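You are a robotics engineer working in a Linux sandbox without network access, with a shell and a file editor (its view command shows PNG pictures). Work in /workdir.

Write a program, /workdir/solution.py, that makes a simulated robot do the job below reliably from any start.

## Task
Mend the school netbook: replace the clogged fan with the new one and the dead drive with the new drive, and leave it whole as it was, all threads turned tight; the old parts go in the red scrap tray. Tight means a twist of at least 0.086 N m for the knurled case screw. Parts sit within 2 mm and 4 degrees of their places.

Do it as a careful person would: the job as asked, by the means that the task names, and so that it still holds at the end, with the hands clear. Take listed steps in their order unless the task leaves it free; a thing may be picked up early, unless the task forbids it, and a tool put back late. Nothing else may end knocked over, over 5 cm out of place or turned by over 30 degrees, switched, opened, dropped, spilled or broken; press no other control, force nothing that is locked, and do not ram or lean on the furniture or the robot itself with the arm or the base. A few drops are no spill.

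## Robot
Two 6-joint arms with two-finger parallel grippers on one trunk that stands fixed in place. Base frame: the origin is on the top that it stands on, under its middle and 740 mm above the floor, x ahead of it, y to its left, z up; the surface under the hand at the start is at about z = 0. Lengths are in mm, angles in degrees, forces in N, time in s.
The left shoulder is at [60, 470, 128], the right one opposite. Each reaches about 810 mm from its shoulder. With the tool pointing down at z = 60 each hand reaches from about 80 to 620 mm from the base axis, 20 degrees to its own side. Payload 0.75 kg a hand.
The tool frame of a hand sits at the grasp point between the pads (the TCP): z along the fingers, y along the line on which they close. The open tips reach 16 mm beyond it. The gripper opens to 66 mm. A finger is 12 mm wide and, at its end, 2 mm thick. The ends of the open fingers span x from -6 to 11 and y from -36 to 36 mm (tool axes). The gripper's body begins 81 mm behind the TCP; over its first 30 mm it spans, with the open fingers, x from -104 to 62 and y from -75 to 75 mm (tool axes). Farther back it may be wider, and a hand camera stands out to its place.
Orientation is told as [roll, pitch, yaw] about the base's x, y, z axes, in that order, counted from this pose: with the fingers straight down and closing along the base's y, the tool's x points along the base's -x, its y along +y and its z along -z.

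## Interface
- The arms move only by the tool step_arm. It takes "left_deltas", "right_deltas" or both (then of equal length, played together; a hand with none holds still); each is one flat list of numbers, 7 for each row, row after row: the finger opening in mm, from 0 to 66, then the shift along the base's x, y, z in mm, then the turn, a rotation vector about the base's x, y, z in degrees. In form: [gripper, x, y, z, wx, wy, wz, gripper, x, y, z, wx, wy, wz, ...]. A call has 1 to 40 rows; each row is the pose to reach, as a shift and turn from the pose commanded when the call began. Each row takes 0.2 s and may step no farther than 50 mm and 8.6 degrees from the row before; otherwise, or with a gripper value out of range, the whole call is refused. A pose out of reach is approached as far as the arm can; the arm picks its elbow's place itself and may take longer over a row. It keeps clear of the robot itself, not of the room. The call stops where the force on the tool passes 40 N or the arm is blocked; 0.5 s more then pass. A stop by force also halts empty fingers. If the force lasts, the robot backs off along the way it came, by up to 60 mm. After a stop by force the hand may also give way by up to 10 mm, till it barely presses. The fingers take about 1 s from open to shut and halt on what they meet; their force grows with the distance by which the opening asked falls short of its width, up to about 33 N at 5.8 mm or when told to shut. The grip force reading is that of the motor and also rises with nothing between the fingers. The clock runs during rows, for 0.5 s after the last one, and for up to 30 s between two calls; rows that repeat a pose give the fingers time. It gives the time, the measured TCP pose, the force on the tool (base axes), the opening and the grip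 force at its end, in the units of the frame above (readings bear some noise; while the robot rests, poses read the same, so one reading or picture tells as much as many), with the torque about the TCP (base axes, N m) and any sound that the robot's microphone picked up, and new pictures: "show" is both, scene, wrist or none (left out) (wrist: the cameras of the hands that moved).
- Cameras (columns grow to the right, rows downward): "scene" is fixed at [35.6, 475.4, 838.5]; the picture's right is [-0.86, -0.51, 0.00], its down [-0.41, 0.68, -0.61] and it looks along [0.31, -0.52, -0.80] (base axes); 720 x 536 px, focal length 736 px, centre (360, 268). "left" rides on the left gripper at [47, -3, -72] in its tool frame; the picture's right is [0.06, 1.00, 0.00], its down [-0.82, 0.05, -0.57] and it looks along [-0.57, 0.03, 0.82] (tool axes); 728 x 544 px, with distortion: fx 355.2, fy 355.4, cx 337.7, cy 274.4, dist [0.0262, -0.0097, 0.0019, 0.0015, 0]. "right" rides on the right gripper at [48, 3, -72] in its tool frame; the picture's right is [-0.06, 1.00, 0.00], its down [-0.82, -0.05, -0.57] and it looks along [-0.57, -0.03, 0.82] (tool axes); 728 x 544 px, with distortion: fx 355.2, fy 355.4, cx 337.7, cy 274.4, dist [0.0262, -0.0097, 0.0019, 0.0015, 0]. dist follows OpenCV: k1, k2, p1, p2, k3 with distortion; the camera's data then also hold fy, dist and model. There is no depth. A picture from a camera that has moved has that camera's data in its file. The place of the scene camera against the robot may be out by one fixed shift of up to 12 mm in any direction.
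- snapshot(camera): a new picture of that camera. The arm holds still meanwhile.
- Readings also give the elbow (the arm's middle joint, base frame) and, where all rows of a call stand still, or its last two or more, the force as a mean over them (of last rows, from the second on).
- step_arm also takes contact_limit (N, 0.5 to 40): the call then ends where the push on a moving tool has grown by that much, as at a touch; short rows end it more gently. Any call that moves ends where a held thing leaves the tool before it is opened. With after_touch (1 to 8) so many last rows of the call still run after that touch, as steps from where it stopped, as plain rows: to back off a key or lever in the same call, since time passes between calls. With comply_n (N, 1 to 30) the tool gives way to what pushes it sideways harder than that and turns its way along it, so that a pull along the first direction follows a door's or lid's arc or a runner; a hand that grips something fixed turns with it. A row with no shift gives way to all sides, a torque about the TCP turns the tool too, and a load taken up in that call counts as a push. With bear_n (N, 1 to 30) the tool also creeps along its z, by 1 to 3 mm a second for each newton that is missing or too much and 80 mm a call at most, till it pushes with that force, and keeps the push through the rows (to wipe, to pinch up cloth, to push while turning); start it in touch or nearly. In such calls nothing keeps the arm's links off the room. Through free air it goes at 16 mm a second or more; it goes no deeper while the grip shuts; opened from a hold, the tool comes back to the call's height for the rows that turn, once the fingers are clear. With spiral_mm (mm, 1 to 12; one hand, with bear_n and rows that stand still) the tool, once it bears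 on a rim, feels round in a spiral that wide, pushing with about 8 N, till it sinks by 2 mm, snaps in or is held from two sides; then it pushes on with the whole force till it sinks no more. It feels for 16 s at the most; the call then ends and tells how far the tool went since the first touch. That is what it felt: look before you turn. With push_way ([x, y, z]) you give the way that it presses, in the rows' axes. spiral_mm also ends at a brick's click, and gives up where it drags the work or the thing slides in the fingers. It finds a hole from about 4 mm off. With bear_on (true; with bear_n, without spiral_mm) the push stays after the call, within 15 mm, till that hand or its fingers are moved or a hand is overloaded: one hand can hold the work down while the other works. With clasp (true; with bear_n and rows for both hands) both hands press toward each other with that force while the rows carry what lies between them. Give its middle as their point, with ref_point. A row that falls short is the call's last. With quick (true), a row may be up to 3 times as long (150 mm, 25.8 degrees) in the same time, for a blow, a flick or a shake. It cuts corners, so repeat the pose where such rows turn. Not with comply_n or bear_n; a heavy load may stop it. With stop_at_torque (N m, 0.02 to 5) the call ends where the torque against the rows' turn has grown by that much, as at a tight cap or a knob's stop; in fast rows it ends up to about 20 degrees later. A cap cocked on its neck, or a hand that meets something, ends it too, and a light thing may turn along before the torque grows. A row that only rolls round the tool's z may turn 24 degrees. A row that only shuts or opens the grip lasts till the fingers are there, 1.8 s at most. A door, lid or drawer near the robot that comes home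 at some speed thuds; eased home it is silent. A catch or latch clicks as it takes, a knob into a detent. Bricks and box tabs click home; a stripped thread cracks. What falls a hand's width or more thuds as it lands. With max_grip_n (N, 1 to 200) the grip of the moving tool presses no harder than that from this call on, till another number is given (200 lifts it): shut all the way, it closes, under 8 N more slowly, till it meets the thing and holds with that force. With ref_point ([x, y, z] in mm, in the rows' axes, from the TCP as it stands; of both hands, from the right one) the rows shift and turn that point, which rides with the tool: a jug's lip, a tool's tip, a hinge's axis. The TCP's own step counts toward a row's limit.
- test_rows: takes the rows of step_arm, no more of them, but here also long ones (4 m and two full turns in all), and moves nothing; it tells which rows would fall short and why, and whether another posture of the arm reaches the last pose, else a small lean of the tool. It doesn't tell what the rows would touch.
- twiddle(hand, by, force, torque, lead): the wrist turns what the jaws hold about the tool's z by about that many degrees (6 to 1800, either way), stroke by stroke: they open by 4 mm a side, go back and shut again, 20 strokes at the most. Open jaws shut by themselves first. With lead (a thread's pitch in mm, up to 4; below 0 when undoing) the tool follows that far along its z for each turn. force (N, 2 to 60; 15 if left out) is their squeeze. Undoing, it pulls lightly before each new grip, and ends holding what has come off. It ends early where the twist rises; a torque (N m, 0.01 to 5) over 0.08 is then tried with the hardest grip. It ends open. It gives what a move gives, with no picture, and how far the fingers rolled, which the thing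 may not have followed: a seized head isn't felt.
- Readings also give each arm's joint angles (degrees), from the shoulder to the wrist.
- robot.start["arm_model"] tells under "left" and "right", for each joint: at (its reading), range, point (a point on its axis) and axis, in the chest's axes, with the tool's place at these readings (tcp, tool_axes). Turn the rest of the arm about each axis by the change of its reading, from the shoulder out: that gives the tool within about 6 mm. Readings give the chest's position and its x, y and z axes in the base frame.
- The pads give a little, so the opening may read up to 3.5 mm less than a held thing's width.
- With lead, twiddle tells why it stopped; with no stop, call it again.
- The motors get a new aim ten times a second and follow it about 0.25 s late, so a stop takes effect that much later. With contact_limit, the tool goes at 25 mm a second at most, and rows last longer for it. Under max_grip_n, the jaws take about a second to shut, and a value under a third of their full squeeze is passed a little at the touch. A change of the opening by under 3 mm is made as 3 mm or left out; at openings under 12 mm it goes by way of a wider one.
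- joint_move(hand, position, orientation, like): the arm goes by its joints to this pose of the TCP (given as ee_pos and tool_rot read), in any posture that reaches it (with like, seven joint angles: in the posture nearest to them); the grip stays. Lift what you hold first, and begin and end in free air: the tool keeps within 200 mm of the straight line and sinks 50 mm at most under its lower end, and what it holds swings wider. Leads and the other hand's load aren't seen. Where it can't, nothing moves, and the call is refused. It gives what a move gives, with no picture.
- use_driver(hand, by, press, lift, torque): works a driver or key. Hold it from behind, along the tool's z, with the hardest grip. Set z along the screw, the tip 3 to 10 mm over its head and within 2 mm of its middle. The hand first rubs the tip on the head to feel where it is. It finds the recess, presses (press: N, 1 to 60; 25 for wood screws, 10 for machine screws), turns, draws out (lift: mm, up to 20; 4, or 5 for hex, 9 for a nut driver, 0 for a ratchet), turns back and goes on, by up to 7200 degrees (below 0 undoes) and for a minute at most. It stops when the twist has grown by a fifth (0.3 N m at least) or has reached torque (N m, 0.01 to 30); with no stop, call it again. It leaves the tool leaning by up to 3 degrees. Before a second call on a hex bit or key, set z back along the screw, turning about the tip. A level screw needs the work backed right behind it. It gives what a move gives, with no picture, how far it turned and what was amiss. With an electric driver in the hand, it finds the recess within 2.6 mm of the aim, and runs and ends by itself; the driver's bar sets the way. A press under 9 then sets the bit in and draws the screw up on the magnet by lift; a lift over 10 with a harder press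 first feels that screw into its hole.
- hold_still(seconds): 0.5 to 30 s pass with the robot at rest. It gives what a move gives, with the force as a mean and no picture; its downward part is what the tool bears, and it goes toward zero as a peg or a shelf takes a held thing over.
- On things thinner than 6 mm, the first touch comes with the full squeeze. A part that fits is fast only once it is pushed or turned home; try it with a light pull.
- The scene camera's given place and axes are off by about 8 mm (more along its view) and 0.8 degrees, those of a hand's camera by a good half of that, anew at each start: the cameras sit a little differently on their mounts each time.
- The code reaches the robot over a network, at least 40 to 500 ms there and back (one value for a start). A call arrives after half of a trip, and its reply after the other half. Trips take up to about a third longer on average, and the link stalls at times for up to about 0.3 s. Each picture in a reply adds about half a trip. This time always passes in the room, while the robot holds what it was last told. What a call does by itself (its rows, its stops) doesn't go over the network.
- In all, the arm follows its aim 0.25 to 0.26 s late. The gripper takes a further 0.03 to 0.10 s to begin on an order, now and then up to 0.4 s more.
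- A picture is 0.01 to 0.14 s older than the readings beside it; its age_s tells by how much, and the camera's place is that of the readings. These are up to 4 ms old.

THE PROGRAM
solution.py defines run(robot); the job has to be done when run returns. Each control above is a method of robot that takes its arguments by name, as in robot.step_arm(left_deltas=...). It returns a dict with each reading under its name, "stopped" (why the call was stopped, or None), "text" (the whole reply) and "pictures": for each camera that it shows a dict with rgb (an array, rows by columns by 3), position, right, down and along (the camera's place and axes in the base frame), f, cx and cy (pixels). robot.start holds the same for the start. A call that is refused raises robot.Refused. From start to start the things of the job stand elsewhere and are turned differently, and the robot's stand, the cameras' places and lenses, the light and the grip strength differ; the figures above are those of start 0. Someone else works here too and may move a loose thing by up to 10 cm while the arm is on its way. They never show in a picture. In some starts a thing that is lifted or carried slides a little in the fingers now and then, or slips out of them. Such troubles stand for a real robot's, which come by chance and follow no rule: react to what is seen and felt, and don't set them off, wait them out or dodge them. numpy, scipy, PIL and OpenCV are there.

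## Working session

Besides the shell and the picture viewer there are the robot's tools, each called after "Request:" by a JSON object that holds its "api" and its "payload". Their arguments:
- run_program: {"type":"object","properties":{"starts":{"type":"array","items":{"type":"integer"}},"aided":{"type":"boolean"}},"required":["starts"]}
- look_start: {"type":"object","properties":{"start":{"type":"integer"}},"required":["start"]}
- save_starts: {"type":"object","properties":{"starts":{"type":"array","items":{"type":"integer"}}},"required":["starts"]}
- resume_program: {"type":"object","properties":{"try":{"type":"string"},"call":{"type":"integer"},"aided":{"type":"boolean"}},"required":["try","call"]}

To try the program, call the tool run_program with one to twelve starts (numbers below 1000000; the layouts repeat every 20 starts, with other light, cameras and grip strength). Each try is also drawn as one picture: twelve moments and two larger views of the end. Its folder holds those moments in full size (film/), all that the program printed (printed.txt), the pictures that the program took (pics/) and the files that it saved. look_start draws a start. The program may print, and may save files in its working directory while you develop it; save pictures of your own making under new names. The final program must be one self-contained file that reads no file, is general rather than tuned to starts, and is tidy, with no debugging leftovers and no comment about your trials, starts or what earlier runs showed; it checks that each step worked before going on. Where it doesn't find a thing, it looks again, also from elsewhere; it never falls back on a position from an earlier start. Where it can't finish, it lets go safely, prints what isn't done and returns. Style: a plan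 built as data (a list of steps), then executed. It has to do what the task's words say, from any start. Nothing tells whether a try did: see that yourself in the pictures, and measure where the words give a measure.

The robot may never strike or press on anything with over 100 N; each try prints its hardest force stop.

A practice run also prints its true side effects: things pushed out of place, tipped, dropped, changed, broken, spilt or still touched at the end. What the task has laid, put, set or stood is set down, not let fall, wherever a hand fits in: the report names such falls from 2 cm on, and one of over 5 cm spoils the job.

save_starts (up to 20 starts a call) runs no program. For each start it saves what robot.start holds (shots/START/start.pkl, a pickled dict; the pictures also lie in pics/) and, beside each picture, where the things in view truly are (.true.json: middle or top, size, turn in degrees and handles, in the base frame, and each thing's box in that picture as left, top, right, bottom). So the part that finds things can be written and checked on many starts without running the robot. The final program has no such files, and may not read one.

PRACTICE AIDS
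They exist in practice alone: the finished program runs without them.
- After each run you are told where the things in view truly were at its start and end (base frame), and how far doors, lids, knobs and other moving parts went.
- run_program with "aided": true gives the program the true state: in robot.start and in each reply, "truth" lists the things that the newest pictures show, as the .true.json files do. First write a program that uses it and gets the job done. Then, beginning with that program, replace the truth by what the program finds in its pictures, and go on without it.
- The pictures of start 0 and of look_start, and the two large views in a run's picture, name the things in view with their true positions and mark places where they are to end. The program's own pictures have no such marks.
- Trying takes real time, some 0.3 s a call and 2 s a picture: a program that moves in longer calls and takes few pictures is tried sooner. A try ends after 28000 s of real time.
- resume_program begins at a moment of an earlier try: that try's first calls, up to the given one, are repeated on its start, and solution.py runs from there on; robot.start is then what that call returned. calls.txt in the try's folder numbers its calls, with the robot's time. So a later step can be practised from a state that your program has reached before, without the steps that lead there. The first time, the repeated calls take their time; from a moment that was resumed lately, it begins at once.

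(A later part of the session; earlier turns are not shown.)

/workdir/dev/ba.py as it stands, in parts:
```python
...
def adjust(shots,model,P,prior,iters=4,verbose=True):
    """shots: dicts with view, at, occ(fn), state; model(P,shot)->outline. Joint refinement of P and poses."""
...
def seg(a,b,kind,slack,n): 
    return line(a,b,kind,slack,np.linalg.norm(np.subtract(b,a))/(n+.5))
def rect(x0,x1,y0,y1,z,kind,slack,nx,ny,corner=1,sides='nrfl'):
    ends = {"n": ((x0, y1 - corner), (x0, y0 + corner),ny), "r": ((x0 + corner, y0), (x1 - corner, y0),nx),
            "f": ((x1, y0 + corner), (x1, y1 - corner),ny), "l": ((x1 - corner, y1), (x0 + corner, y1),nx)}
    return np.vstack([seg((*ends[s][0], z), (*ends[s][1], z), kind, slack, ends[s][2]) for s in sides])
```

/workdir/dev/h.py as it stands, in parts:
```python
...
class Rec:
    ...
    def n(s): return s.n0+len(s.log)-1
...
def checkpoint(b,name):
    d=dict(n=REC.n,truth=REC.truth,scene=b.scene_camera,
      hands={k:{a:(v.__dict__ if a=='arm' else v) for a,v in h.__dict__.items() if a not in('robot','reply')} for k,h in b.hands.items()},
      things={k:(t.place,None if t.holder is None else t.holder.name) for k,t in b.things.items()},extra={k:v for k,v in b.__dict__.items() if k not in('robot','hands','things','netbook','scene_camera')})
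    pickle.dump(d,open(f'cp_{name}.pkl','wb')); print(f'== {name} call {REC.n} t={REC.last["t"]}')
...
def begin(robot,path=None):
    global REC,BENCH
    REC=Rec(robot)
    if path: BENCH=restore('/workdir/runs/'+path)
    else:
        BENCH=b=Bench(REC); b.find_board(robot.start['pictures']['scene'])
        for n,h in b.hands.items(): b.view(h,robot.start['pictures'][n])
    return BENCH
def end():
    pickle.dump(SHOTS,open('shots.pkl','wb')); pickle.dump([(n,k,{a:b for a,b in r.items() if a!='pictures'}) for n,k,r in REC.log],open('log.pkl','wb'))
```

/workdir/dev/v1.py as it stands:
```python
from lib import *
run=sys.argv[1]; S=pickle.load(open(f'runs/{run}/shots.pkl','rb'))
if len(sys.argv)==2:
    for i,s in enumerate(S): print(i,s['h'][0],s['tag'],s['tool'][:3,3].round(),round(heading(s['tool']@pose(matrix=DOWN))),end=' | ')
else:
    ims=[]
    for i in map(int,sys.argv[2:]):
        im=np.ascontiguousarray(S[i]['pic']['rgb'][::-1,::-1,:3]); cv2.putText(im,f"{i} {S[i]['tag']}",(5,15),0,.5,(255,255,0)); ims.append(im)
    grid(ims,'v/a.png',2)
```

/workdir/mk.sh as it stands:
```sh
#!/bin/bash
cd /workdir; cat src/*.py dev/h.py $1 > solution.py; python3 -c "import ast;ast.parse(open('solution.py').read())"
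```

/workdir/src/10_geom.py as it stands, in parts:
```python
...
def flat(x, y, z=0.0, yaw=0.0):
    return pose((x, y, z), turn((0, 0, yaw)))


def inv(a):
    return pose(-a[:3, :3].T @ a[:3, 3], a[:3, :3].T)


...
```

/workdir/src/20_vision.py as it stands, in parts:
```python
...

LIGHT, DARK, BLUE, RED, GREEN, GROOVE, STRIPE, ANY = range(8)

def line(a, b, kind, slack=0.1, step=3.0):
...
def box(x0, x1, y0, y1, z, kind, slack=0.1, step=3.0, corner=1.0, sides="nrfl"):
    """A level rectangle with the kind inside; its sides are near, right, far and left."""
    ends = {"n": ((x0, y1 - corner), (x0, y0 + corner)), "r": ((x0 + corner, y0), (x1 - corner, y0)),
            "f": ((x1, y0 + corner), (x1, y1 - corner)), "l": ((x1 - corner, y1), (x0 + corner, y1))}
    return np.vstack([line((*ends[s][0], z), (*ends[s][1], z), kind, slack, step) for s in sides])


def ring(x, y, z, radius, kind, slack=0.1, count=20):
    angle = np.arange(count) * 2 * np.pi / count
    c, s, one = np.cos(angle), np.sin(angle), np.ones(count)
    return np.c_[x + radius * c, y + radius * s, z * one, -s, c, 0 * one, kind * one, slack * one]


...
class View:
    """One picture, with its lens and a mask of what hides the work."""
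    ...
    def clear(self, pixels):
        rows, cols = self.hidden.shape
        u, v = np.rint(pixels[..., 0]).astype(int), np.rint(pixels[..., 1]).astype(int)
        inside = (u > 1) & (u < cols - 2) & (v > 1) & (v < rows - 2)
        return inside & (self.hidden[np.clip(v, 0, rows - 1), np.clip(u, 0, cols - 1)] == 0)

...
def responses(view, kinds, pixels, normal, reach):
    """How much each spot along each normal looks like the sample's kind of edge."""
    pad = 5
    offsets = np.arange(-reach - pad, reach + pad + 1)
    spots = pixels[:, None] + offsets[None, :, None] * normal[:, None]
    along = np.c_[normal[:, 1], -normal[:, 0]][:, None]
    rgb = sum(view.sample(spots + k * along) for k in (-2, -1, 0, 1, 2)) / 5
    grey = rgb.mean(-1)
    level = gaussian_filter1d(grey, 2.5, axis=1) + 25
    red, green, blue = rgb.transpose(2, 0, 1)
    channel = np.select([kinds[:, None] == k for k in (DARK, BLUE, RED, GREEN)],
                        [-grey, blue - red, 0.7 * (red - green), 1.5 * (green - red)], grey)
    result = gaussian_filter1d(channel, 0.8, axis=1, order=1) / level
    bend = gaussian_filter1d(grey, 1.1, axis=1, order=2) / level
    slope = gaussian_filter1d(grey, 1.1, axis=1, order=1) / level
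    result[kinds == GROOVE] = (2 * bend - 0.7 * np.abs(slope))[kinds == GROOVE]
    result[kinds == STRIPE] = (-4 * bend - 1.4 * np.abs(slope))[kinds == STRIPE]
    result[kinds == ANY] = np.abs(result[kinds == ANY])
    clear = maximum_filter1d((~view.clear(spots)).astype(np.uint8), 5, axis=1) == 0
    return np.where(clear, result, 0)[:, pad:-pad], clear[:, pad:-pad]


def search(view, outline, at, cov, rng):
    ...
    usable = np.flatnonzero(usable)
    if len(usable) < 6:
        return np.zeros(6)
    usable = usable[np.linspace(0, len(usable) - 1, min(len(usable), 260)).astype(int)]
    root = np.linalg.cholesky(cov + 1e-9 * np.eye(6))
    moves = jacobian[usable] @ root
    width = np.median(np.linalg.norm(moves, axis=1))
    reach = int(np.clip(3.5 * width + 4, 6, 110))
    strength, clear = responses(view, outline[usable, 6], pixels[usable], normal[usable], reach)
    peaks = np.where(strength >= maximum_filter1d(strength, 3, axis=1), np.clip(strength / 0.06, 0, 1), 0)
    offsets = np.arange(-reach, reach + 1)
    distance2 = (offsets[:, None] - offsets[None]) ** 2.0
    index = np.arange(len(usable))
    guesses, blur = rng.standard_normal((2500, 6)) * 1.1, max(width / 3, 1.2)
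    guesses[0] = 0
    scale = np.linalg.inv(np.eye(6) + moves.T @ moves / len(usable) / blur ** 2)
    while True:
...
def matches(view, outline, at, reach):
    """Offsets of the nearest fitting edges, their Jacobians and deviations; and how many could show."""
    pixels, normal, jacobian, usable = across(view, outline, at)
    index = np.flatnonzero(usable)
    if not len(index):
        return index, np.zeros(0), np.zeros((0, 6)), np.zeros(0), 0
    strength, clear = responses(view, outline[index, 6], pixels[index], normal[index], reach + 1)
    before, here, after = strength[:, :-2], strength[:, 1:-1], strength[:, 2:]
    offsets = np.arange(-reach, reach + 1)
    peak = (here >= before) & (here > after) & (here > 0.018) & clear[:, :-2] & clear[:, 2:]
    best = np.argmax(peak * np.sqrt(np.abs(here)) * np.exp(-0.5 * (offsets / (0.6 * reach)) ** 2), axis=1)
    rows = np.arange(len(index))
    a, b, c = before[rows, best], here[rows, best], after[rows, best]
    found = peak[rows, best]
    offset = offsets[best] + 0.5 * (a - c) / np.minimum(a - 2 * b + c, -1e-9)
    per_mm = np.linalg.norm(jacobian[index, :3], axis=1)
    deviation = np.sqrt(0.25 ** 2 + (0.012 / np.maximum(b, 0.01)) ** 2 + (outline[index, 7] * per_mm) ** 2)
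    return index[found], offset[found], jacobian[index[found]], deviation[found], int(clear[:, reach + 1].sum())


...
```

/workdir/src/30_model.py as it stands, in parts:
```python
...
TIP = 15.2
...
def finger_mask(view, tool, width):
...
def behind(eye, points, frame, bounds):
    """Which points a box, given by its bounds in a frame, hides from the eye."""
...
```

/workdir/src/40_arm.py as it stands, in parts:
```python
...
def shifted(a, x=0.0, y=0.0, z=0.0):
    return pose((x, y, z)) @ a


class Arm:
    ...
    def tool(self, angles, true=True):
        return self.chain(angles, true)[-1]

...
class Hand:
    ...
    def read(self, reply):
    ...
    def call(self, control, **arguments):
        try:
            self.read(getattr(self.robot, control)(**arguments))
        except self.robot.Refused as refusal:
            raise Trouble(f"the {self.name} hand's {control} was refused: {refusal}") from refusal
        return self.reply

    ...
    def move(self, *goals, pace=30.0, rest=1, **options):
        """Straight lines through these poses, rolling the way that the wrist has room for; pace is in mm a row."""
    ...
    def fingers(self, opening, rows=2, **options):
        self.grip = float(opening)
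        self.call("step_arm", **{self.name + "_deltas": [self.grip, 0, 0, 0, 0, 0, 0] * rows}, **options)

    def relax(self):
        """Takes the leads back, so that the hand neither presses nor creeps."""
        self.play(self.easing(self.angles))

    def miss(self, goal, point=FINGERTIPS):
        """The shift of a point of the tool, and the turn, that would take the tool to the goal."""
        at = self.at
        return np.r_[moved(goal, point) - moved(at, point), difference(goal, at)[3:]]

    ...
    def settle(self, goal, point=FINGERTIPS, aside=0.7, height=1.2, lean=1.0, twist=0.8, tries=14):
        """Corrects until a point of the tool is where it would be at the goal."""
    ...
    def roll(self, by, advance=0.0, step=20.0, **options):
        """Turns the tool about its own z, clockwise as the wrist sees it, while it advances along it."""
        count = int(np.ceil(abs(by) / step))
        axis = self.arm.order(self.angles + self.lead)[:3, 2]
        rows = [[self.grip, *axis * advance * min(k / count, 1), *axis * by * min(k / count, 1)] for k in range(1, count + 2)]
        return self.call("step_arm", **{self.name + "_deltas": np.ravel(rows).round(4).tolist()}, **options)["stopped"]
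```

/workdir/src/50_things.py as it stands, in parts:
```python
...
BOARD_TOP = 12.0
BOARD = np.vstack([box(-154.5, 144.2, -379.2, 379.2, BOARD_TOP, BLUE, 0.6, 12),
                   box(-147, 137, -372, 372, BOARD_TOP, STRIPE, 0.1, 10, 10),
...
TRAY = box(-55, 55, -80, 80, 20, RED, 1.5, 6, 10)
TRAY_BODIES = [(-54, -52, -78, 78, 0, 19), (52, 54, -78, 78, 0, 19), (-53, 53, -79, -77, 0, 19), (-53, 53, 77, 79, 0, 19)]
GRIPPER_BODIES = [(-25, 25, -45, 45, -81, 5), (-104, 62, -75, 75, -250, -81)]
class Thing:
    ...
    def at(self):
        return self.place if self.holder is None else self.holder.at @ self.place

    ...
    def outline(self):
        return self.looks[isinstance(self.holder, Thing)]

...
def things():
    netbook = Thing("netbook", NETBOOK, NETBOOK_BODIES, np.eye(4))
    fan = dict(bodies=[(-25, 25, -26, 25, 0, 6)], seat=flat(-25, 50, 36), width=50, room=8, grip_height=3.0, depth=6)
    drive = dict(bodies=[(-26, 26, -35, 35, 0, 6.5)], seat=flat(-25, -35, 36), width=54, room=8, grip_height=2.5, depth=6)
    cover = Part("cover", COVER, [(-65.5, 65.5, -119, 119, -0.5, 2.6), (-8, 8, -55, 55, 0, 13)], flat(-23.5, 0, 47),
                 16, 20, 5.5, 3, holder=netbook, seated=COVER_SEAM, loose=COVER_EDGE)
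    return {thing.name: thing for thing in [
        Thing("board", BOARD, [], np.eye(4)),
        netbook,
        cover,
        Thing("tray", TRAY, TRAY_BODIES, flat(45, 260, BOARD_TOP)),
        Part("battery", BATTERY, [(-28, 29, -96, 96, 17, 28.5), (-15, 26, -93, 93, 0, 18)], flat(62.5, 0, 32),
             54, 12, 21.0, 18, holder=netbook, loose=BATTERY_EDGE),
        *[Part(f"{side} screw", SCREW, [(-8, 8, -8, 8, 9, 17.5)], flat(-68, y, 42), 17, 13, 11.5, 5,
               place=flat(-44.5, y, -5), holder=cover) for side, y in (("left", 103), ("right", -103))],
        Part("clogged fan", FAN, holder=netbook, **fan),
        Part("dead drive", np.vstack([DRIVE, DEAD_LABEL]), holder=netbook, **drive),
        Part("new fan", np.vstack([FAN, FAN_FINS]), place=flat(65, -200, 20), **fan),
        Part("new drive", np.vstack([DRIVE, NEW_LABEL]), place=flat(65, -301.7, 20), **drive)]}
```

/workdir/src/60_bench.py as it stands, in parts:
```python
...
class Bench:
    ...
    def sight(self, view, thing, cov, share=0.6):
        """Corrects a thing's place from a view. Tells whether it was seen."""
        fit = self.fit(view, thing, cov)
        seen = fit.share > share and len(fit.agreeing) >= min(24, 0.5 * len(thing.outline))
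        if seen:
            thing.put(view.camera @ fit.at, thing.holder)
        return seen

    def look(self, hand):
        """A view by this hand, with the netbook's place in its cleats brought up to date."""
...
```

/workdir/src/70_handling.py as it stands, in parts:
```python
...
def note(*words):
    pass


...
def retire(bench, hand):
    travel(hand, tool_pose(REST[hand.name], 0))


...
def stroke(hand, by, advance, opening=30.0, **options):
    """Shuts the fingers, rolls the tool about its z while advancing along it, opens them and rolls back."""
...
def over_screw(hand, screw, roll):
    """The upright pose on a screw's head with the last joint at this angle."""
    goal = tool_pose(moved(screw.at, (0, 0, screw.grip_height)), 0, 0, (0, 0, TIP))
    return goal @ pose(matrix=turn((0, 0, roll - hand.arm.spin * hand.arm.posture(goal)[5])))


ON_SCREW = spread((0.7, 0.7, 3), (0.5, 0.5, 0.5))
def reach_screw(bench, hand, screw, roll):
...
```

View /workdir/v/a.png

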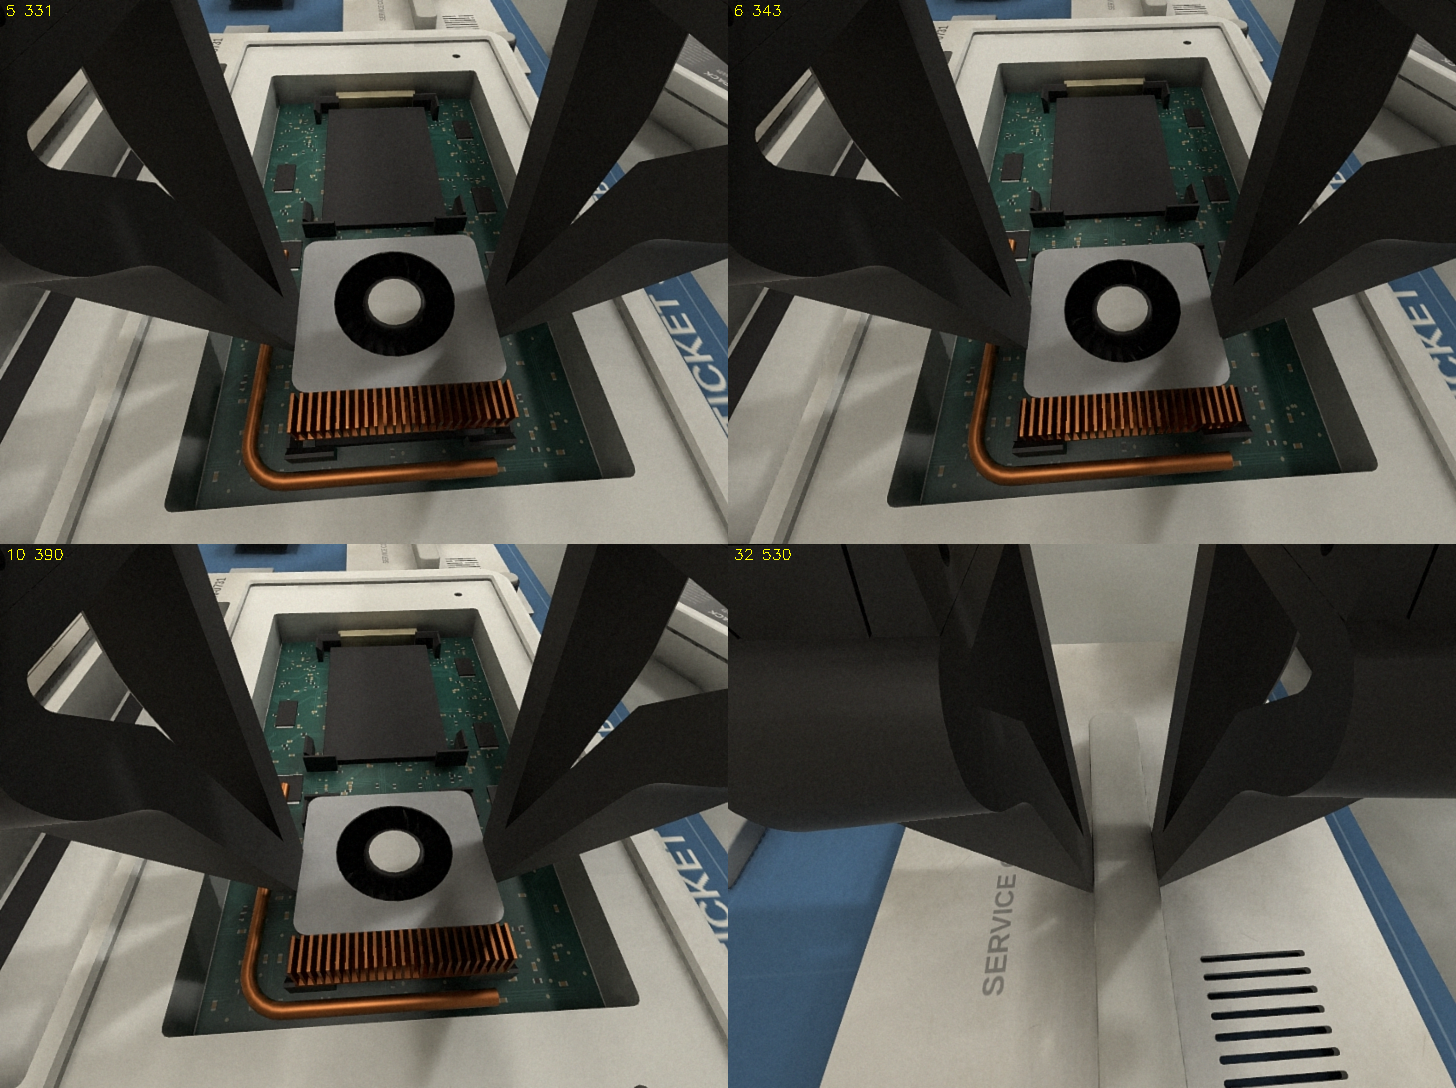

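```bash
cd /workdir
python3 - <<'E'
s=open('src/20_vision.py').read()
s=s.replace('''    """How much each spot along each normal looks like the sample's kind of edge."""''','''    """How much each spot along each normal looks like the sample's kind of edge, and how bright it is there."""''')
s=s.replace("return np.where(clear, result, 0)[:, pad:-pad], clear[:, pad:-pad]","return np.where(clear, result, 0)[:, pad:-pad], clear[:, pad:-pad], level[:, pad:-pad]")
s=s.replace("strength, clear = responses(view, outline[usable","strength, clear, _ = responses(view, outline[usable")
s=s.replace("strength, clear = responses(view, outline[index","strength, clear, level = responses(view, outline[index")
s=s.replace('''    a, b, c = before[rows, best], here[rows, best], after[rows, best]
    found = peak[rows, best]
    offset = offsets[best] + 0.5 * (a - c) / np.minimum(a - 2 * b + c, -1e-9)
''','''    a, b, c = (np.log(np.maximum(strength * level, 0.05))[rows, best + k] for k in range(3))
    found = peak[rows, best]
    offset = offsets[best] + np.clip(0.5 * (a - c) / np.minimum(a - 2 * b + c, -1e-9), -1.2, 1.2)
''').replace("(0.012 / np.maximum(b, 0.01))","(0.012 / np.maximum(here[rows, best], 0.01))")
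open('src/20_vision.py','w').write(s)
E
cat > dev/m5.py <<'E'
import os; os.environ['PARTS']='10,20,30,40,50,60'
from ba import *
# closed netbook with everything in place, board fixed to it (first pictures of each run)
P=dict(bx0=-154.5,bx1=144.2,by=379.2,sx0=-147,sx1=137,sy=372,gx0=-88.05,gx1=41.25,gy=118.05,gz=50,vy=24,vp=4,vz=50,lx0=42.9,lx1=82.15,ly=84.67,lz=62.3,hx=-90,hy0=190,hy1=245,hz=22,hr=8.73,hr2=3.72,sr=7.44,sz=60.1,
 fy=-205,fr=15.4,fr2=7.4,fz=30,fx0=25.3,fy0=-226.2,fy1=-181.6,dx0=27,dy0=-337.4,dy1=-266,dz=28,bx_0=75.5,bx_1=88,by_0=-331.7,by_1=-271.7,cx=-109,cz=21.7,ox=98.6,oy=131.8,oz=47.6,
 rx0=-30.5,rx1=-16.5,ry=54,rz=61,kx0=7,kx1=14.5,ky0=-90,ky1=-50,ex0=36.2,ex1=88.8,ey=93.8,ez=61.5,tx=55,ty=80,tz=32)
def model(P,s=None):
    p=type('p',(),P)
    return np.vstack([rect(p.bx0,p.bx1,-p.by,p.by,12,BLUE,.5,30,76),rect(p.sx0,p.sx1,-p.sy,p.sy,12,STRIPE,.1,30,76,10),
     rect(p.gx0,p.gx1,-p.gy,p.gy,p.gz,GROOVE,.2,30,56,3,'nrl'),
     *[seg((-62.5,p.vy+p.vp*k,p.vz),(-43.5,p.vy+p.vp*k,p.vz),GROOVE,.1,3) for k in range(13)],
     rect(p.lx0,p.lx1,-p.ly,p.ly,p.lz,DARK,.1,12,44),rect(p.ex0,p.ex1,-p.ey,p.ey,p.ez,LIGHT,.5,8,30,6),
     *[ring(p.hx,y,p.hz,r,k,.1,16) for y in(p.hy0,p.hy1) for r,k in((p.hr,LIGHT),(p.hr2,DARK))],
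     ring(-68,103,p.sz,p.sr,LIGHT,.2),ring(-68,-103,p.sz,p.sr,LIGHT,.2),
     ring(65,p.fy,p.fz,p.fr,DARK,.1),ring(65,p.fy,p.fz,p.fr2,LIGHT,.3),rect(65-p.fx0,65+p.fx0,p.fy0,p.fy1,p.fz,LIGHT,.1,10,10,4),
     rect(65-p.dx0,65+p.dx0,p.dy0,p.dy1,p.dz,LIGHT,.3,10,14,3),rect(p.bx_0,p.bx_1,p.by_0,p.by_1,p.dz,BLUE,.1,4,14),
     rect(45-p.tx,45+p.tx,260-p.ty,260+p.ty,p.tz,RED,1,10,14,10),
     seg((p.cx,42,p.cz),(p.cx,-42,p.cz),LIGHT,.2,16),rect(p.rx0,p.rx1,-p.ry,p.ry,p.rz,LIGHT,.4,2,20,5),
     rect(-p.ox,p.ox,-p.oy,p.oy,p.oz,LIGHT,1,12,16,15)])
I=np.eye(4)
def occ(eye,pts):
    m=np.zeros(len(pts),bool)
    for b in([-97,97,-130,130,12,46],[37,88,-93,93,32,60],[-30,-17,-53,53,50,59.5],[-76,-60,95,111,51,59],[-76,-60,-111,-95,51,59],[41,89,-225,-175,20,29],[39,91,-336,-267,20,27]): m|=behind(eye,pts,I,b)
    return m|(behind(eye,pts,I,[-10,100,180,340,12,30])&(pts[:,2]<28))
if __name__=='__main__':
    import m3
    _,mounts,old=pickle.load(open('dev/m3.pkl','rb')); shots=[]
    logs={st:pickle.load(open(f'runs/003_start{st}/log.pkl','rb')) for st in(1,3,8)}
    for s in old:
        v=View(logs[s['st']][s['i']][2]['pictures'][s['h']]); v.hidden=finger_mask(v,inv(mounts[s['st'],s['h']]),s['read'][s['h']+'_width'])
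        shots.append(dict(view=v,at=s['at'],occ=occ))
    d=np.array([inv(s['at'])[2,3] for s in shots]); print(np.percentile(d,[0,25,50,75,100]))
    prior={n:1.5 for n in P}; prior.update(sx0=.2,sx1=.2,sy=.2,vp=.05,hy0=.3,hy1=.3,fz=.3,dz=.3,lz=.5,sz=.5)
    for name,sub in(('all',shots),('near',[s for s,x in zip(shots,d) if x<np.median(d)]),('far',[s for s,x in zip(shots,d) if x>=np.median(d)])):
        print(name); adjust(sub,model,P if name=='all' else dict(P),prior,4 if name=='all' else 2,False)
E
python3 dev/m5.py | sed 's/([0-9.]*)//g'; python3 dev/m4.py | grep wx0 | sed 's/([0-9.]*)//g'
```

```text
[153.17 191.55 205.74 217.35 248.28]
all
bx0=-154.32 bx1=143.96 by=378.98 sx0=-146.90 sx1=136.77 sy=371.91 gx0=-88.02 gx1=41.25 gy=118.06 gz=49.97 vy=24.04 vp=4.00 vz=49.87 lx0=42.70 lx1=82.30 ly=84.82 lz=62.51 hx=-89.89 hy0=190.12 hy1=245.12 hz=22.17 hr=8.65 hr2=3.83 sr=7.38 sz=60.25 fy=-204.92 fr=15.48 fr2=7.08 fz=30.06 fx0=25.32 fy0=-226.15 fy1=-181.71 dx0=27.04 dy0=-337.50 dy1=-265.91 dz=27.94 bx_0=75.54 bx_1=88.31 by_0=-332.22 by_1=-272.31 cx=-108.90 cz=21.90 ox=99.41 oy=131.95 oz=47.66 rx0=-31.09 rx1=-15.83 ry=54.56 rz=60.70 kx0=7.00 kx1=14.50 ky0=-90.00 ky1=-50.00 ex0=35.91 ex1=89.15 ey=93.88 ez=61.51 tx=55.41 ty=80.57 tz=33.10
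near
bx0=-153.89 bx1=143.95 by=378.86 sx0=-146.80 sx1=136.79 sy=371.93 gx0=-87.91 gx1=41.25 gy=118.04 gz=49.96 vy=24.06 vp=4.00 vz=49.89 lx0=42.78 lx1=82.32 ly=84.80 lz=62.52 hx=-89.74 hy0=190.06 hy1=244.98 hz=22.18 hr=8.64 hr2=3.90 sr=7.37 sz=60.54 fy=-204.87 fr=15.51 fr2=7.11 fz=30.13 fx0=25.27 fy0=-226.04 fy1=-181.65 dx0=26.98 dy0=-337.32 dy1=-265.81 dz=28.11 bx_0=75.48 bx_1=88.25 by_0=-331.92 by_1=-272.05 cx=-108.86 cz=21.79 ox=99.44 oy=131.79 oz=47.93 rx0=-30.95 rx1=-15.75 ry=54.53 rz=60.67 kx0=7.00 kx1=14.50 ky0=-90.00 ky1=-50.00 ex0=35.94 ex1=89.20 ey=93.87 ez=61.55 tx=55.48 ty=80.64 tz=33.05
far
bx0=-154.54 bx1=143.93 by=379.05 sx0=-146.96 sx1=136.68 sy=371.92 gx0=-88.09 gx1=41.25 gy=118.09 gz=49.95 vy=24.04 vp=4.00 vz=49.83 lx0=42.68 lx1=82.30 ly=84.85 lz=62.47 hx=-89.98 hy0=190.14 hy1=245.16 hz=22.15 hr=8.66 hr2=3.71 sr=7.35 sz=60.31 fy=-204.97 fr=15.44 fr2=7.16 fz=29.97 fx0=25.33 fy0=-226.29 fy1=-181.79 dx0=27.11 dy0=-337.40 dy1=-265.97 dz=27.82 bx_0=75.55 bx_1=88.31 by_0=-332.66 by_1=-272.55 cx=-108.92 cz=22.04 ox=99.39 oy=132.24 oz=47.40 rx0=-31.14 rx1=-15.87 ry=54.61 rz=60.73 kx0=7.00 kx1=14.50 ky0=-90.00 ky1=-50.00 ex0=35.93 ex1=89.25 ey=93.92 ez=61.41 tx=55.51 ty=80.62 tz=32.96
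wx0=-74.89 wx1=24.98 wy=87.90 wz=47.00 gx0=-87.88 gx1=40.95 gy=117.89 gz=47.87 hx=-68.00 hy=103.00 hr=1.90 ax0=46.14 ax1=90.00 ay=94.90 az=49.59 kx0=79.05 kx1=84.51 ky=65.41 kz=31.80 fx=-24.93 fy=44.96 fr=15.75 fr2=7.15 fz=45.62 fx0=25.12 fy0=23.97 fy1=68.00 dx=26.60 dy0=-70.47 dy1=0.76 dz=43.88 lx0=-48.01 lx1=-2.08 lxm=-14.97 ly0=-64.84 ly1=-4.83 ox=98.49 oy=131.65 oz=47.52 ftx=78.00 fty=117.00 ftr=6.00 ftz=53.00 dcx=-25.09 cy0=-76.46 cy1=-72.19 cx=17.11 cz=42.90
```

```bash
cd /workdir && python3 - <<'E'
s=open('src/20_vision.py').read()
s=s.replace('''    """How much each spot along each normal looks like the sample's kind of edge, and how bright it is there."""''','''    """How much each spot along each normal looks like the sample's kind of edge, and its weight in linear light."""''')
s=s.replace('''    return np.where(clear, result, 0)[:, pad:-pad], clear[:, pad:-pad], level[:, pad:-pad]''','''    level *= (gaussian_filter1d(grey, 0.8, axis=1) / 100 + 0.1) ** np.where(kinds <= DARK, GAM, 0)[:, None]
    return np.where(clear, result, 0)[:, pad:-pad], clear[:, pad:-pad], level[:, pad:-pad]''')
s=s.replace("LIGHT, DARK, BLUE","GAM = float(__import__('os').environ.get('GAM', 0.5))\nLIGHT, DARK, BLUE",1)
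open('src/20_vision.py','w').write(s)
E
sed -i "s/for name,sub in(('all',shots),.*/for name,sub in(('all',shots),):/" dev/m5.py
for g in 0.4 0.8; do (GAM=$g python3 dev/m5.py | sed 's/([0-9.]*)//g' | tr ' ' '\n' | grep -E '^(lx|ly|lz|hr|sr|sz|fr|fx0|fy|dx0|dy)' | tr '\n' ' '; echo; GAM=$g python3 dev/m4.py | grep -E 'wx0|^5' | sed 's/([0-9.]*)//g') > /tmp/g$g & done; wait; cat /tmp/g0.4 /tmp/g0.8
```

```text
lx0=42.56 lx1=82.45 ly=84.96 lz=62.53 hr=8.59 hr2=3.93 sr=7.32 sz=60.44 fy=-204.94 fr=15.71 fr2=6.89 fx0=25.16 fy0=-226.05 fy1=-181.86 dx0=26.94 dy0=-337.42 dy1=-265.97 
5 med 0.135 step 0.05
wx0=-74.95 wx1=25.01 wy=87.97 wz=47.00 gx0=-87.89 gx1=40.94 gy=117.90 gz=47.84 hx=-68.00 hy=103.00 hr=2.00 ax0=46.09 ax1=90.01 ay=94.94 az=49.61 kx0=78.98 kx1=84.71 ky=65.36 kz=31.72 fx=-24.94 fy=44.98 fr=15.85 fr2=7.06 fz=45.62 fx0=25.06 fy0=24.04 fy1=68.00 dx=26.54 dy0=-70.39 dy1=0.70 dz=43.84 lx0=-48.01 lx1=-2.05 lxm=-15.02 ly0=-64.83 ly1=-4.82 ox=98.46 oy=131.59 oz=47.46 ftx=78.00 fty=117.00 ftr=6.00 ftz=53.00 dcx=-25.10 cy0=-76.37 cy1=-72.25 cx=17.06 cz=42.84
lx0=42.40 lx1=82.60 ly=85.10 lz=62.56 hr=8.52 hr2=4.01 sr=7.27 sz=60.62 fy=-204.93 fr=15.88 fr2=6.80 fx0=25.02 fy0=-225.94 fy1=-182.00 dx0=26.85 dy0=-337.34 dy1=-266.05 
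5 med 0.135 step 0.06
wx0=-75.00 wx1=25.06 wy=88.04 wz=47.00 gx0=-87.90 gx1=40.95 gy=117.93 gz=47.81 hx=-68.00 hy=103.00 hr=2.08 ax0=46.05 ax1=90.04 ay=94.99 az=49.63 kx0=78.92 kx1=84.73 ky=65.35 kz=31.64 fx=-24.95 fy=45.02 fr=15.93 fr2=7.01 fz=45.62 fx0=25.01 fy0=24.11 fy1=68.00 dx=26.49 dy0=-70.34 dy1=0.66 dz=43.79 lx0=-48.00 lx1=-2.02 lxm=-15.06 ly0=-64.83 ly1=-4.80 ox=98.44 oy=131.53 oz=47.42 ftx=78.00 fty=117.00 ftr=6.00 ftz=53.00 dcx=-25.10 cy0=-76.30 cy1=-72.30 cx=17.02 cz=42.77
```

```bash
cd /workdir && python3 - <<'E'
import re
s=open('src/20_vision.py').read()
s=s.replace("GAM = float(__import__('os').environ.get('GAM', 0.5))\n","").replace("GAM, 0)","0.55, 0)")
open('src/20_vision.py','w').write(s)
s=open('src/50_things.py').read()
a=s.index('BOARD = np'); b=s.index('TRAY_BODIES = ')
s=s[:a]+'''BOARD = np.vstack([box(-154.3, 144, -379, 379, BOARD_TOP, BLUE, 0.6, 12),
                   box(-146.9, 136.8, -371.9, 371.9, BOARD_TOP, STRIPE, 0.1, 10, 10),
                   line((-108.9, 42, 21.9), (-108.9, -42, 21.9), LIGHT, 0.3, 5),
                   *[ring(-89.9, y, 22.15, radius, kind, 0.1, 16)
                     for y in (190.1, 245.1) for radius, kind in ((8.55, LIGHT), (3.97, DARK))]])
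NETBOOK = np.vstack([box(-99, 99, -131.8, 131.8, 47.6, LIGHT, 1.0, 10, 15),
                     box(46.05, 90, -95, 95, 49.6, DARK, 0.2, 4, 2),
                     box(79, 88, -60, 80, 31.7, DARK, 0.2, 5, sides="n"),
                     box(-87.9, 40.95, -117.9, 117.9, 47.85, GROOVE, 0.25, 4, 3),
                     box(-75, 25, -88, 88, 47, DARK, 0.1, 3.5, 2),
                     *[ring(-68, y, 47, 2, DARK, 0.1, 10) for y in (-103, 103)]])
NETBOOK_BODIES = [(-97, 97, -130, 130, 12, 31), (-97, -76, -130, 130, 12, 46), (26, 45, -130, 130, 12, 46),
                  (91, 97, -130, 130, 12, 47), (-97, 97, 96, 130, 12, 46), (-97, 97, -130, -96, 12, 46)]
COVER = np.vstack([*[line((-39, 24 + 4 * k, 2.9), (-20, 24 + 4 * k, 2.9), GROOVE, 0.2, 6) for k in range(13)],
                   box(-7.6, 7.6, -54.6, 54.6, 13.7, ANY, 0.4, 4, 4.5)])
COVER_SEAM = box(-64.5, 64.75, -118.05, 118.05, 3, GROOVE, 0.2, 4, 3)
COVER_EDGE = box(-64, 64, -117.5, 117.5, 3, ANY, 0.2, 3, 3)
BATTERY = box(-20, 20, -85, 85, 30.5, DARK, 0.1, 3)
BATTERY_EDGE = box(-26.6, 26.6, -93.9, 93.9, 29.5, LIGHT, 0.6, 8, 6)
SCREW = ring(0, 0, 18.5, 7.3, LIGHT, 0.15)
FAN = np.vstack([ring(0, -5, 9.85, 15.8, DARK, 0.1, 28), ring(0, -5, 9.85, 7, LIGHT, 0.3, 14),
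                 box(-25.05, 25.05, -26, 18, 9.85, LIGHT, 0.12, 3, 4, "nrf")])
FAN_FINS = np.vstack([line((22, 18.1, 9.85), (-22, 18.1, 9.85), LIGHT, 0.2),
                      line((-22, 18.1, 9.85), (22, 18.1, 9.85), RED, 0.5)])
DRIVE = np.vstack([box(-26.7, 26.7, -35.6, 35.6, 7.9, LIGHT, 0.25, 3.5, 3),
                   box(-17, 17, -41.5, -37.4, 6.9, RED, 0.3)])
DEAD_LABEL = np.vstack([box(10, 23, -30, 30, 7.9, DARK, 0.1, 3.5),
                        box(-23, 10, -30, 30, 7.9, LIGHT, 0.1, 3.5, 1, "nrl")])
NEW_LABEL = box(10.3, 23.1, -30.2, 29.8, 8, BLUE, 0.2, 3)
TRAY = box(-55.4, 55.4, -80.5, 80.5, 21, RED, 1.5, 6, 10)
'''+s[b:]
s=s.replace("grip_height=3.0","grip_height=1.8").replace("grip_height=2.5","grip_height=1.8").replace("16, 20, 5.5, 3,","16, 20, 4.8, 3,").replace("54, 12, 21.0, 18,","54, 12, 20.0, 18,").replace("flat(-25, -35, 36)","flat(-25, -34.85, 36)").replace("(-8, 8, -55, 55, 0, 13)","(-7, 7, -54, 54, 0, 13)")
open('src/50_things.py','w').write(s)
E
cat > dev/y3.py <<'E'
def tq(h):
    r=h.reply; ax=h.arm.tool(h.angles,False)[:3,2]; return round(float(np.array(r[h.name+'_torque'])@ax),3)
def run(robot):
    b=begin(robot,'013_start3/cp_cover.pkl'); L,R=b.hands['left'],b.hands['right']; T=b.things
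    try:
        retire(b,L)
        for h,n in((R,'right screw'),(L,'left screw')):
            s=T[n]; reach_screw(b,h,s,-160); note('at',h,s)
            for k in range(10):
                st=stroke(h,320,.62,stop_at_torque=.15)
                if st: print(h.reply['text'][:300]); note('stopped',h,s,tq(h)); break
                seen=b.sight(b.look(h),s,ON_SCREW); g=over_screw(h,s,-160); m=h.miss(g,(0,0,TIP)); note('stroke',h,s,seen,m)
                if np.hypot(*m[:2])>.9 or abs(m[2])>1.5 or np.hypot(*m[3:5])>1: h.settle(g,(0,0,TIP),lean=.8,twist=5); h.relax()
                if s.at[2,3]<42.75: break
            checkpoint(b,n[0]+'near')
            if h is R:
                h.fingers(0); out=[]; a0=h.angles[5]*h.arm.spin; cmd=0; last=a0; step=8
                for k in range(75):
                    h.roll(step); cmd+=step; a=h.angles[5]*h.arm.spin; t=tq(h); out.append(f'{cmd}:{a-a0:.1f}/{t}')
                    if abs(t)>.13: step=3
                    if h.reply.get('heard') or a>165 or abs(t)>.7: break
                print(*out); note('end',h,s); h.fingers(30); h.move(shifted(h.at,z=30)); retire(b,h)
            else:
                t0=h.reply['t']; r=h.call('twiddle',hand=h.name,by=300,torque=.11,lead=.7); print(r['t']-t0,[l for l in r['text'].split('\n') if not l.startswith(('left_','right_','chest','truth'))]); note('end',h,s)
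    finally: end()
E
./mk.sh dev/y3.py
```

```text
(no output)
```

Request:
{"api": "resume_program", "payload": {"try": "013_start3", "call": 614, "aided": true}}

```text
start 3: the program ran to its end; ended at 1302 s after 180 calls; force stops 0; side effects: none; picture: runs/014_start3/film.png
truly, at the start (base frame, mm): new fan middle [410.0, -245.0, 25.0], turned -90.0 degrees; new drive middle [410.0, -350.0, 24.0], turned -90.0 degrees; service cover middle [321.0, -45.0, 54.0], turned -90.0 degrees; knurled case screw middle [277.0, 58.0, 52.0], turned -90.0 degrees; knurled case screw middle [277.0, -148.0, 52.0], turned -90.0 degrees; long-life battery middle [407.0, -45.0, 47.0], turned -90.0 degrees; clogged fan middle [320.0, 5.0, 41.0], turned -90.0 degrees; scrap tray top [390.0, 215.0, 16.0], turned -90.0 degrees; red scrap tray middle [390.0, 215.0, 23.0], turned -90.0 degrees; school netbook middle [345.0, -45.0, 33.0], turned -90.0 degrees; blue work board middle [340.0, -45.0, 11.0], turned -90.0 degrees; netbook leaflet middle [610.0, -70.0, 133.0], turned -90.0 degrees
truly, at the end (base frame, mm): new fan middle [320.0, 7.0, 41.0], turned -90.0 degrees; service cover middle [321.0, -44.0, 54.0], turned -90.0 degrees; knurled case screw middle [276.0, 59.0, 52.0], turned -52.0 degrees; long-life battery middle [118.0, -173.0, 15.0], turned -70.0 degrees; clogged fan middle [391.0, 256.0, 21.0], turned -90.0 degrees; dead drive middle [390.0, 181.0, 20.0], turned -90.0 degrees; scrap tray top [391.0, 215.0, 16.0], turned -90.0 degrees; school netbook middle [344.0, -44.0, 33.0], turned -90.0 degrees; blue work board middle [340.0, -44.0, 11.0], turned -90.0 degrees; red scrap tray middle [391.0, 215.0, 23.0], turned -90.0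 degrees; netbook leaflet middle [610.0, -70.0, 133.0], turned -90.0 degrees
right screw [ -68.7 -102.1   46.3   -0.6   -0.2    0.2] T[155, -631, 8]y180t149 False [-0.4 -0.4  0.2  0.2  0.0  0.6]
== rnear call 677 t=1098.1
8:7.4/-0.134 11:10.4/-0.077 14:13.4/-0.069 17:16.5/-0.137 20:19.2/-0.139 23:22.6/-0.073 26:25.3/-0.145 29:28.3/-0.133 32:31.3/-0.13 35:34.1/-0.146 38:37.1/-0.131 41:40.3/-0.131 44:43.1/-0.129 47:46.3/-0.14 50:48.9/-0.133 53:52.2/-0.097 56:55.3/-0.127 59:58.2/-0.089 62:61.2/-0.141 65:64.2/-0.14 68:67.4/-0.14 71:70.0/-0.152 74:73.3/-0.078 77:76.2/-0.133 80:78.9/-0.093 83:82.1/-0.122 86:85.1/-0.144 89:87.9/-0.122 92:91.0/-0.15 95:94.1/-0.122 98:96.5/-0.15 101:99.8/-0.154 104:102.6/-0.149 107:106.2/-0.074 110:108.8/-0.136 113:112.0/-0.067 116:114.7/-0.171 119:117.4/-0.122 122:120.8/-0.127 125:123.8/-0.032 128:127.0/-0.075 131:130.1/-0.117 134:132.7/-0.132 137:135.9/-0.043 140:139.0/-0.086 143:141.7/-0.146 146:145.0/-0.046 149:147.3/-0.143 152:150.5/-0.116 155:153.6/-0.141 158:156.4/-0.089 161:159.6/-0.064 164:162.7/-0.162 167:165.8/-0.118 170:168.7/-0.053 173:171.8/-0.141 176:174.9/-0.081 179:177.6/-0.101 182:180.7/-0.098 185:183.4/-0.152 188:186.6/-0.095 191:189.6/-0.098 194:192.5/-0.085 197:195.3/-0.095 200:198.4/-0.122 203:201.7/-0.078 206:204.3/-0.132 209:207.5/-0.077 212:210.6/-0.071 215:213.4/-0.174 218:216.5/-0.09 221:219.3/-0.097 224:222.4/-0.133 227:225.6/-0.068 230:228.5/-0.08
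[753] end R w 0.0 right screw [ -68.7 -102.1   46.3   -0.6   -0.2    0.2] T[155, -631, 8]y180t149
[769] at L w 30.0 left screw [-68.4 103.4  46.5   0.0   0.0   0.4] T[-68, 103, 56]y31t0
[771] stroke L w 30.2 left screw [-68.3 103.4  45.7   0.1   0.0   0.4] T[-68, 103, 55]y73t0 True [-0.9  0.3 -0.8 -0.1  0.1  0.6]
[775] stroke L w 30.2 left screw [-68.4 103.4  45.1   0.1  -0.0   0.4] T[-68, 103, 55]y115t0 True [ 0.6  0.7  0.4 -0.2 -0.0 -0.5]
[783] stroke L w 30.2 left screw [-68.3 103.5  44.2   0.1  -0.0   0.4] T[-68, 103, 54]y154t0 True [ 0.1 -0.2 -0.1 -0.5  0.0  0.4]
[785] stroke L w 30.5 left screw [-68.3 103.6  43.5   0.2  -0.0   0.4] T[-68, 103, 54]y195t0 True [-1.7 -1.4 -0.1 -0.4  0.3  0.6]
[789] stroke L w 30.0 left screw [-68.4 103.6  43.0   0.2  -0.1   0.4] T[-68, 103, 53]y237t0 True [-0.0 -0.5 -0.3 -0.4  0.1 -0.9]
[791] stroke L w 30.2 left screw [-68.4 103.8  42.2   0.2  -0.1   0.4] T[-68, 103, 52]y-83t0 True [ 1.0  1.0 -1.1 -0.0 -0.1 -0.9]
== lnear call 793 t=1289.5
12.700000000000045 ['t: 1302.2', 'fingers rolled: 300.0', 'strokes: 2']
[794] end L w 27.5 left screw [-68.4 103.8  42.2   0.2  -0.1   0.4] T[-69, 103, 52]y38t0
```

```bash
cd /workdir && head -14 runs/014_start3/printed.txt | cut -c1-200; python3 dev/v1.py 014_start3 0 1 2 3
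```

```text
[628] at R w 30.0 right screw [ -68.7 -102.1   46.3   -0.6   -0.2    0.2] T[155, -631, 8]y180t149
[630] stroke R w 30.0 right screw [ -68.7 -102.1   46.3   -0.6   -0.2    0.2] T[155, -631, 8]y180t149 False [-1.5  0.5  0.4  0.1  0.1  0.1]
[634] stroke R w 30.0 right screw [ -68.7 -102.1   46.3   -0.6   -0.2    0.2] T[155, -631, 8]y180t149 False [ 0.5  3.2  2.2  0.5 -0.4  0.1]
[647] stroke R w 30.0 right screw [ -68.7 -102.1   46.3   -0.6   -0.2    0.2] T[155, -631, 8]y180t149 False [ 0.1  1.2 -0.6 -0.2 -0.3  0.3]
[651] stroke R w 30.0 right screw [ -68.7 -102.1   46.3   -0.6   -0.2    0.2] T[155, -631, 8]y180t149 False [-1.2 -0.1 -0.0 -0.4  0.4  0.1]
[655] stroke R w 30.0 right screw [ -68.7 -102.1   46.3   -0.6   -0.2    0.2] T[155, -631, 8]y180t149 False [ 1.5 -1.1 -0.1 -0.6 -0.0 -0.6]
[660] stroke R w 30.0 right screw [ -68.7 -102.1   46.3   -0.6   -0.2    0.2] T[155, -631, 8]y180t149 False [1.5 2.1 1.2 0.0 0.1 0.5]
[665] stroke R w 30.0 right screw [ -68.7 -102.1   46.3   -0.6   -0.2    0.2] T[155, -631, 8]y180t149 False [-1.2 -0.6  0.1  0.1  0.1 -0.2]
[673] stroke R w 30.0 right screw [ -68.7 -102.1   46.3   -0.6   -0.2    0.2] T[155, -631, 8]y180t149 False [-0.6 -0.2 -0.3  0.3  0.1  0.6]
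[675] stroke R w 30.0 right screw [ -68.7 -102.1   46.3   -0.6   -0.2    0.2] T[155, -631, 8]y180t149 False [-0.2  0.2  0.1  0.4 -0.0  0.8]
[677] stroke R w 30.0 right screw [ -68.7 -102.1   46.3   -0.6   -0.2    0.2] T[155, -631, 8]y180t149 False [-0.4 -0.4  0.2  0.2  0.0  0.6]
== rnear call 677 t=1098.1
8:7.4/-0.134 11:10.4/-0.077 14:13.4/-0.069 17:16.5/-0.137 20:19.2/-0.139 23:22.6/-0.073 26:25.3/-0.145 29:28.3/-0.133 32:31.3/-0.13 35:34.1/-0.146 38:37.1/-0.131 41:40.3/-0.131 44:43.1/-0.129 47:46.3/
[753] end R w 0.0 right screw [ -68.7 -102.1   46.3   -0.6   -0.2    0.2] T[155, -631, 8]y180t149
```

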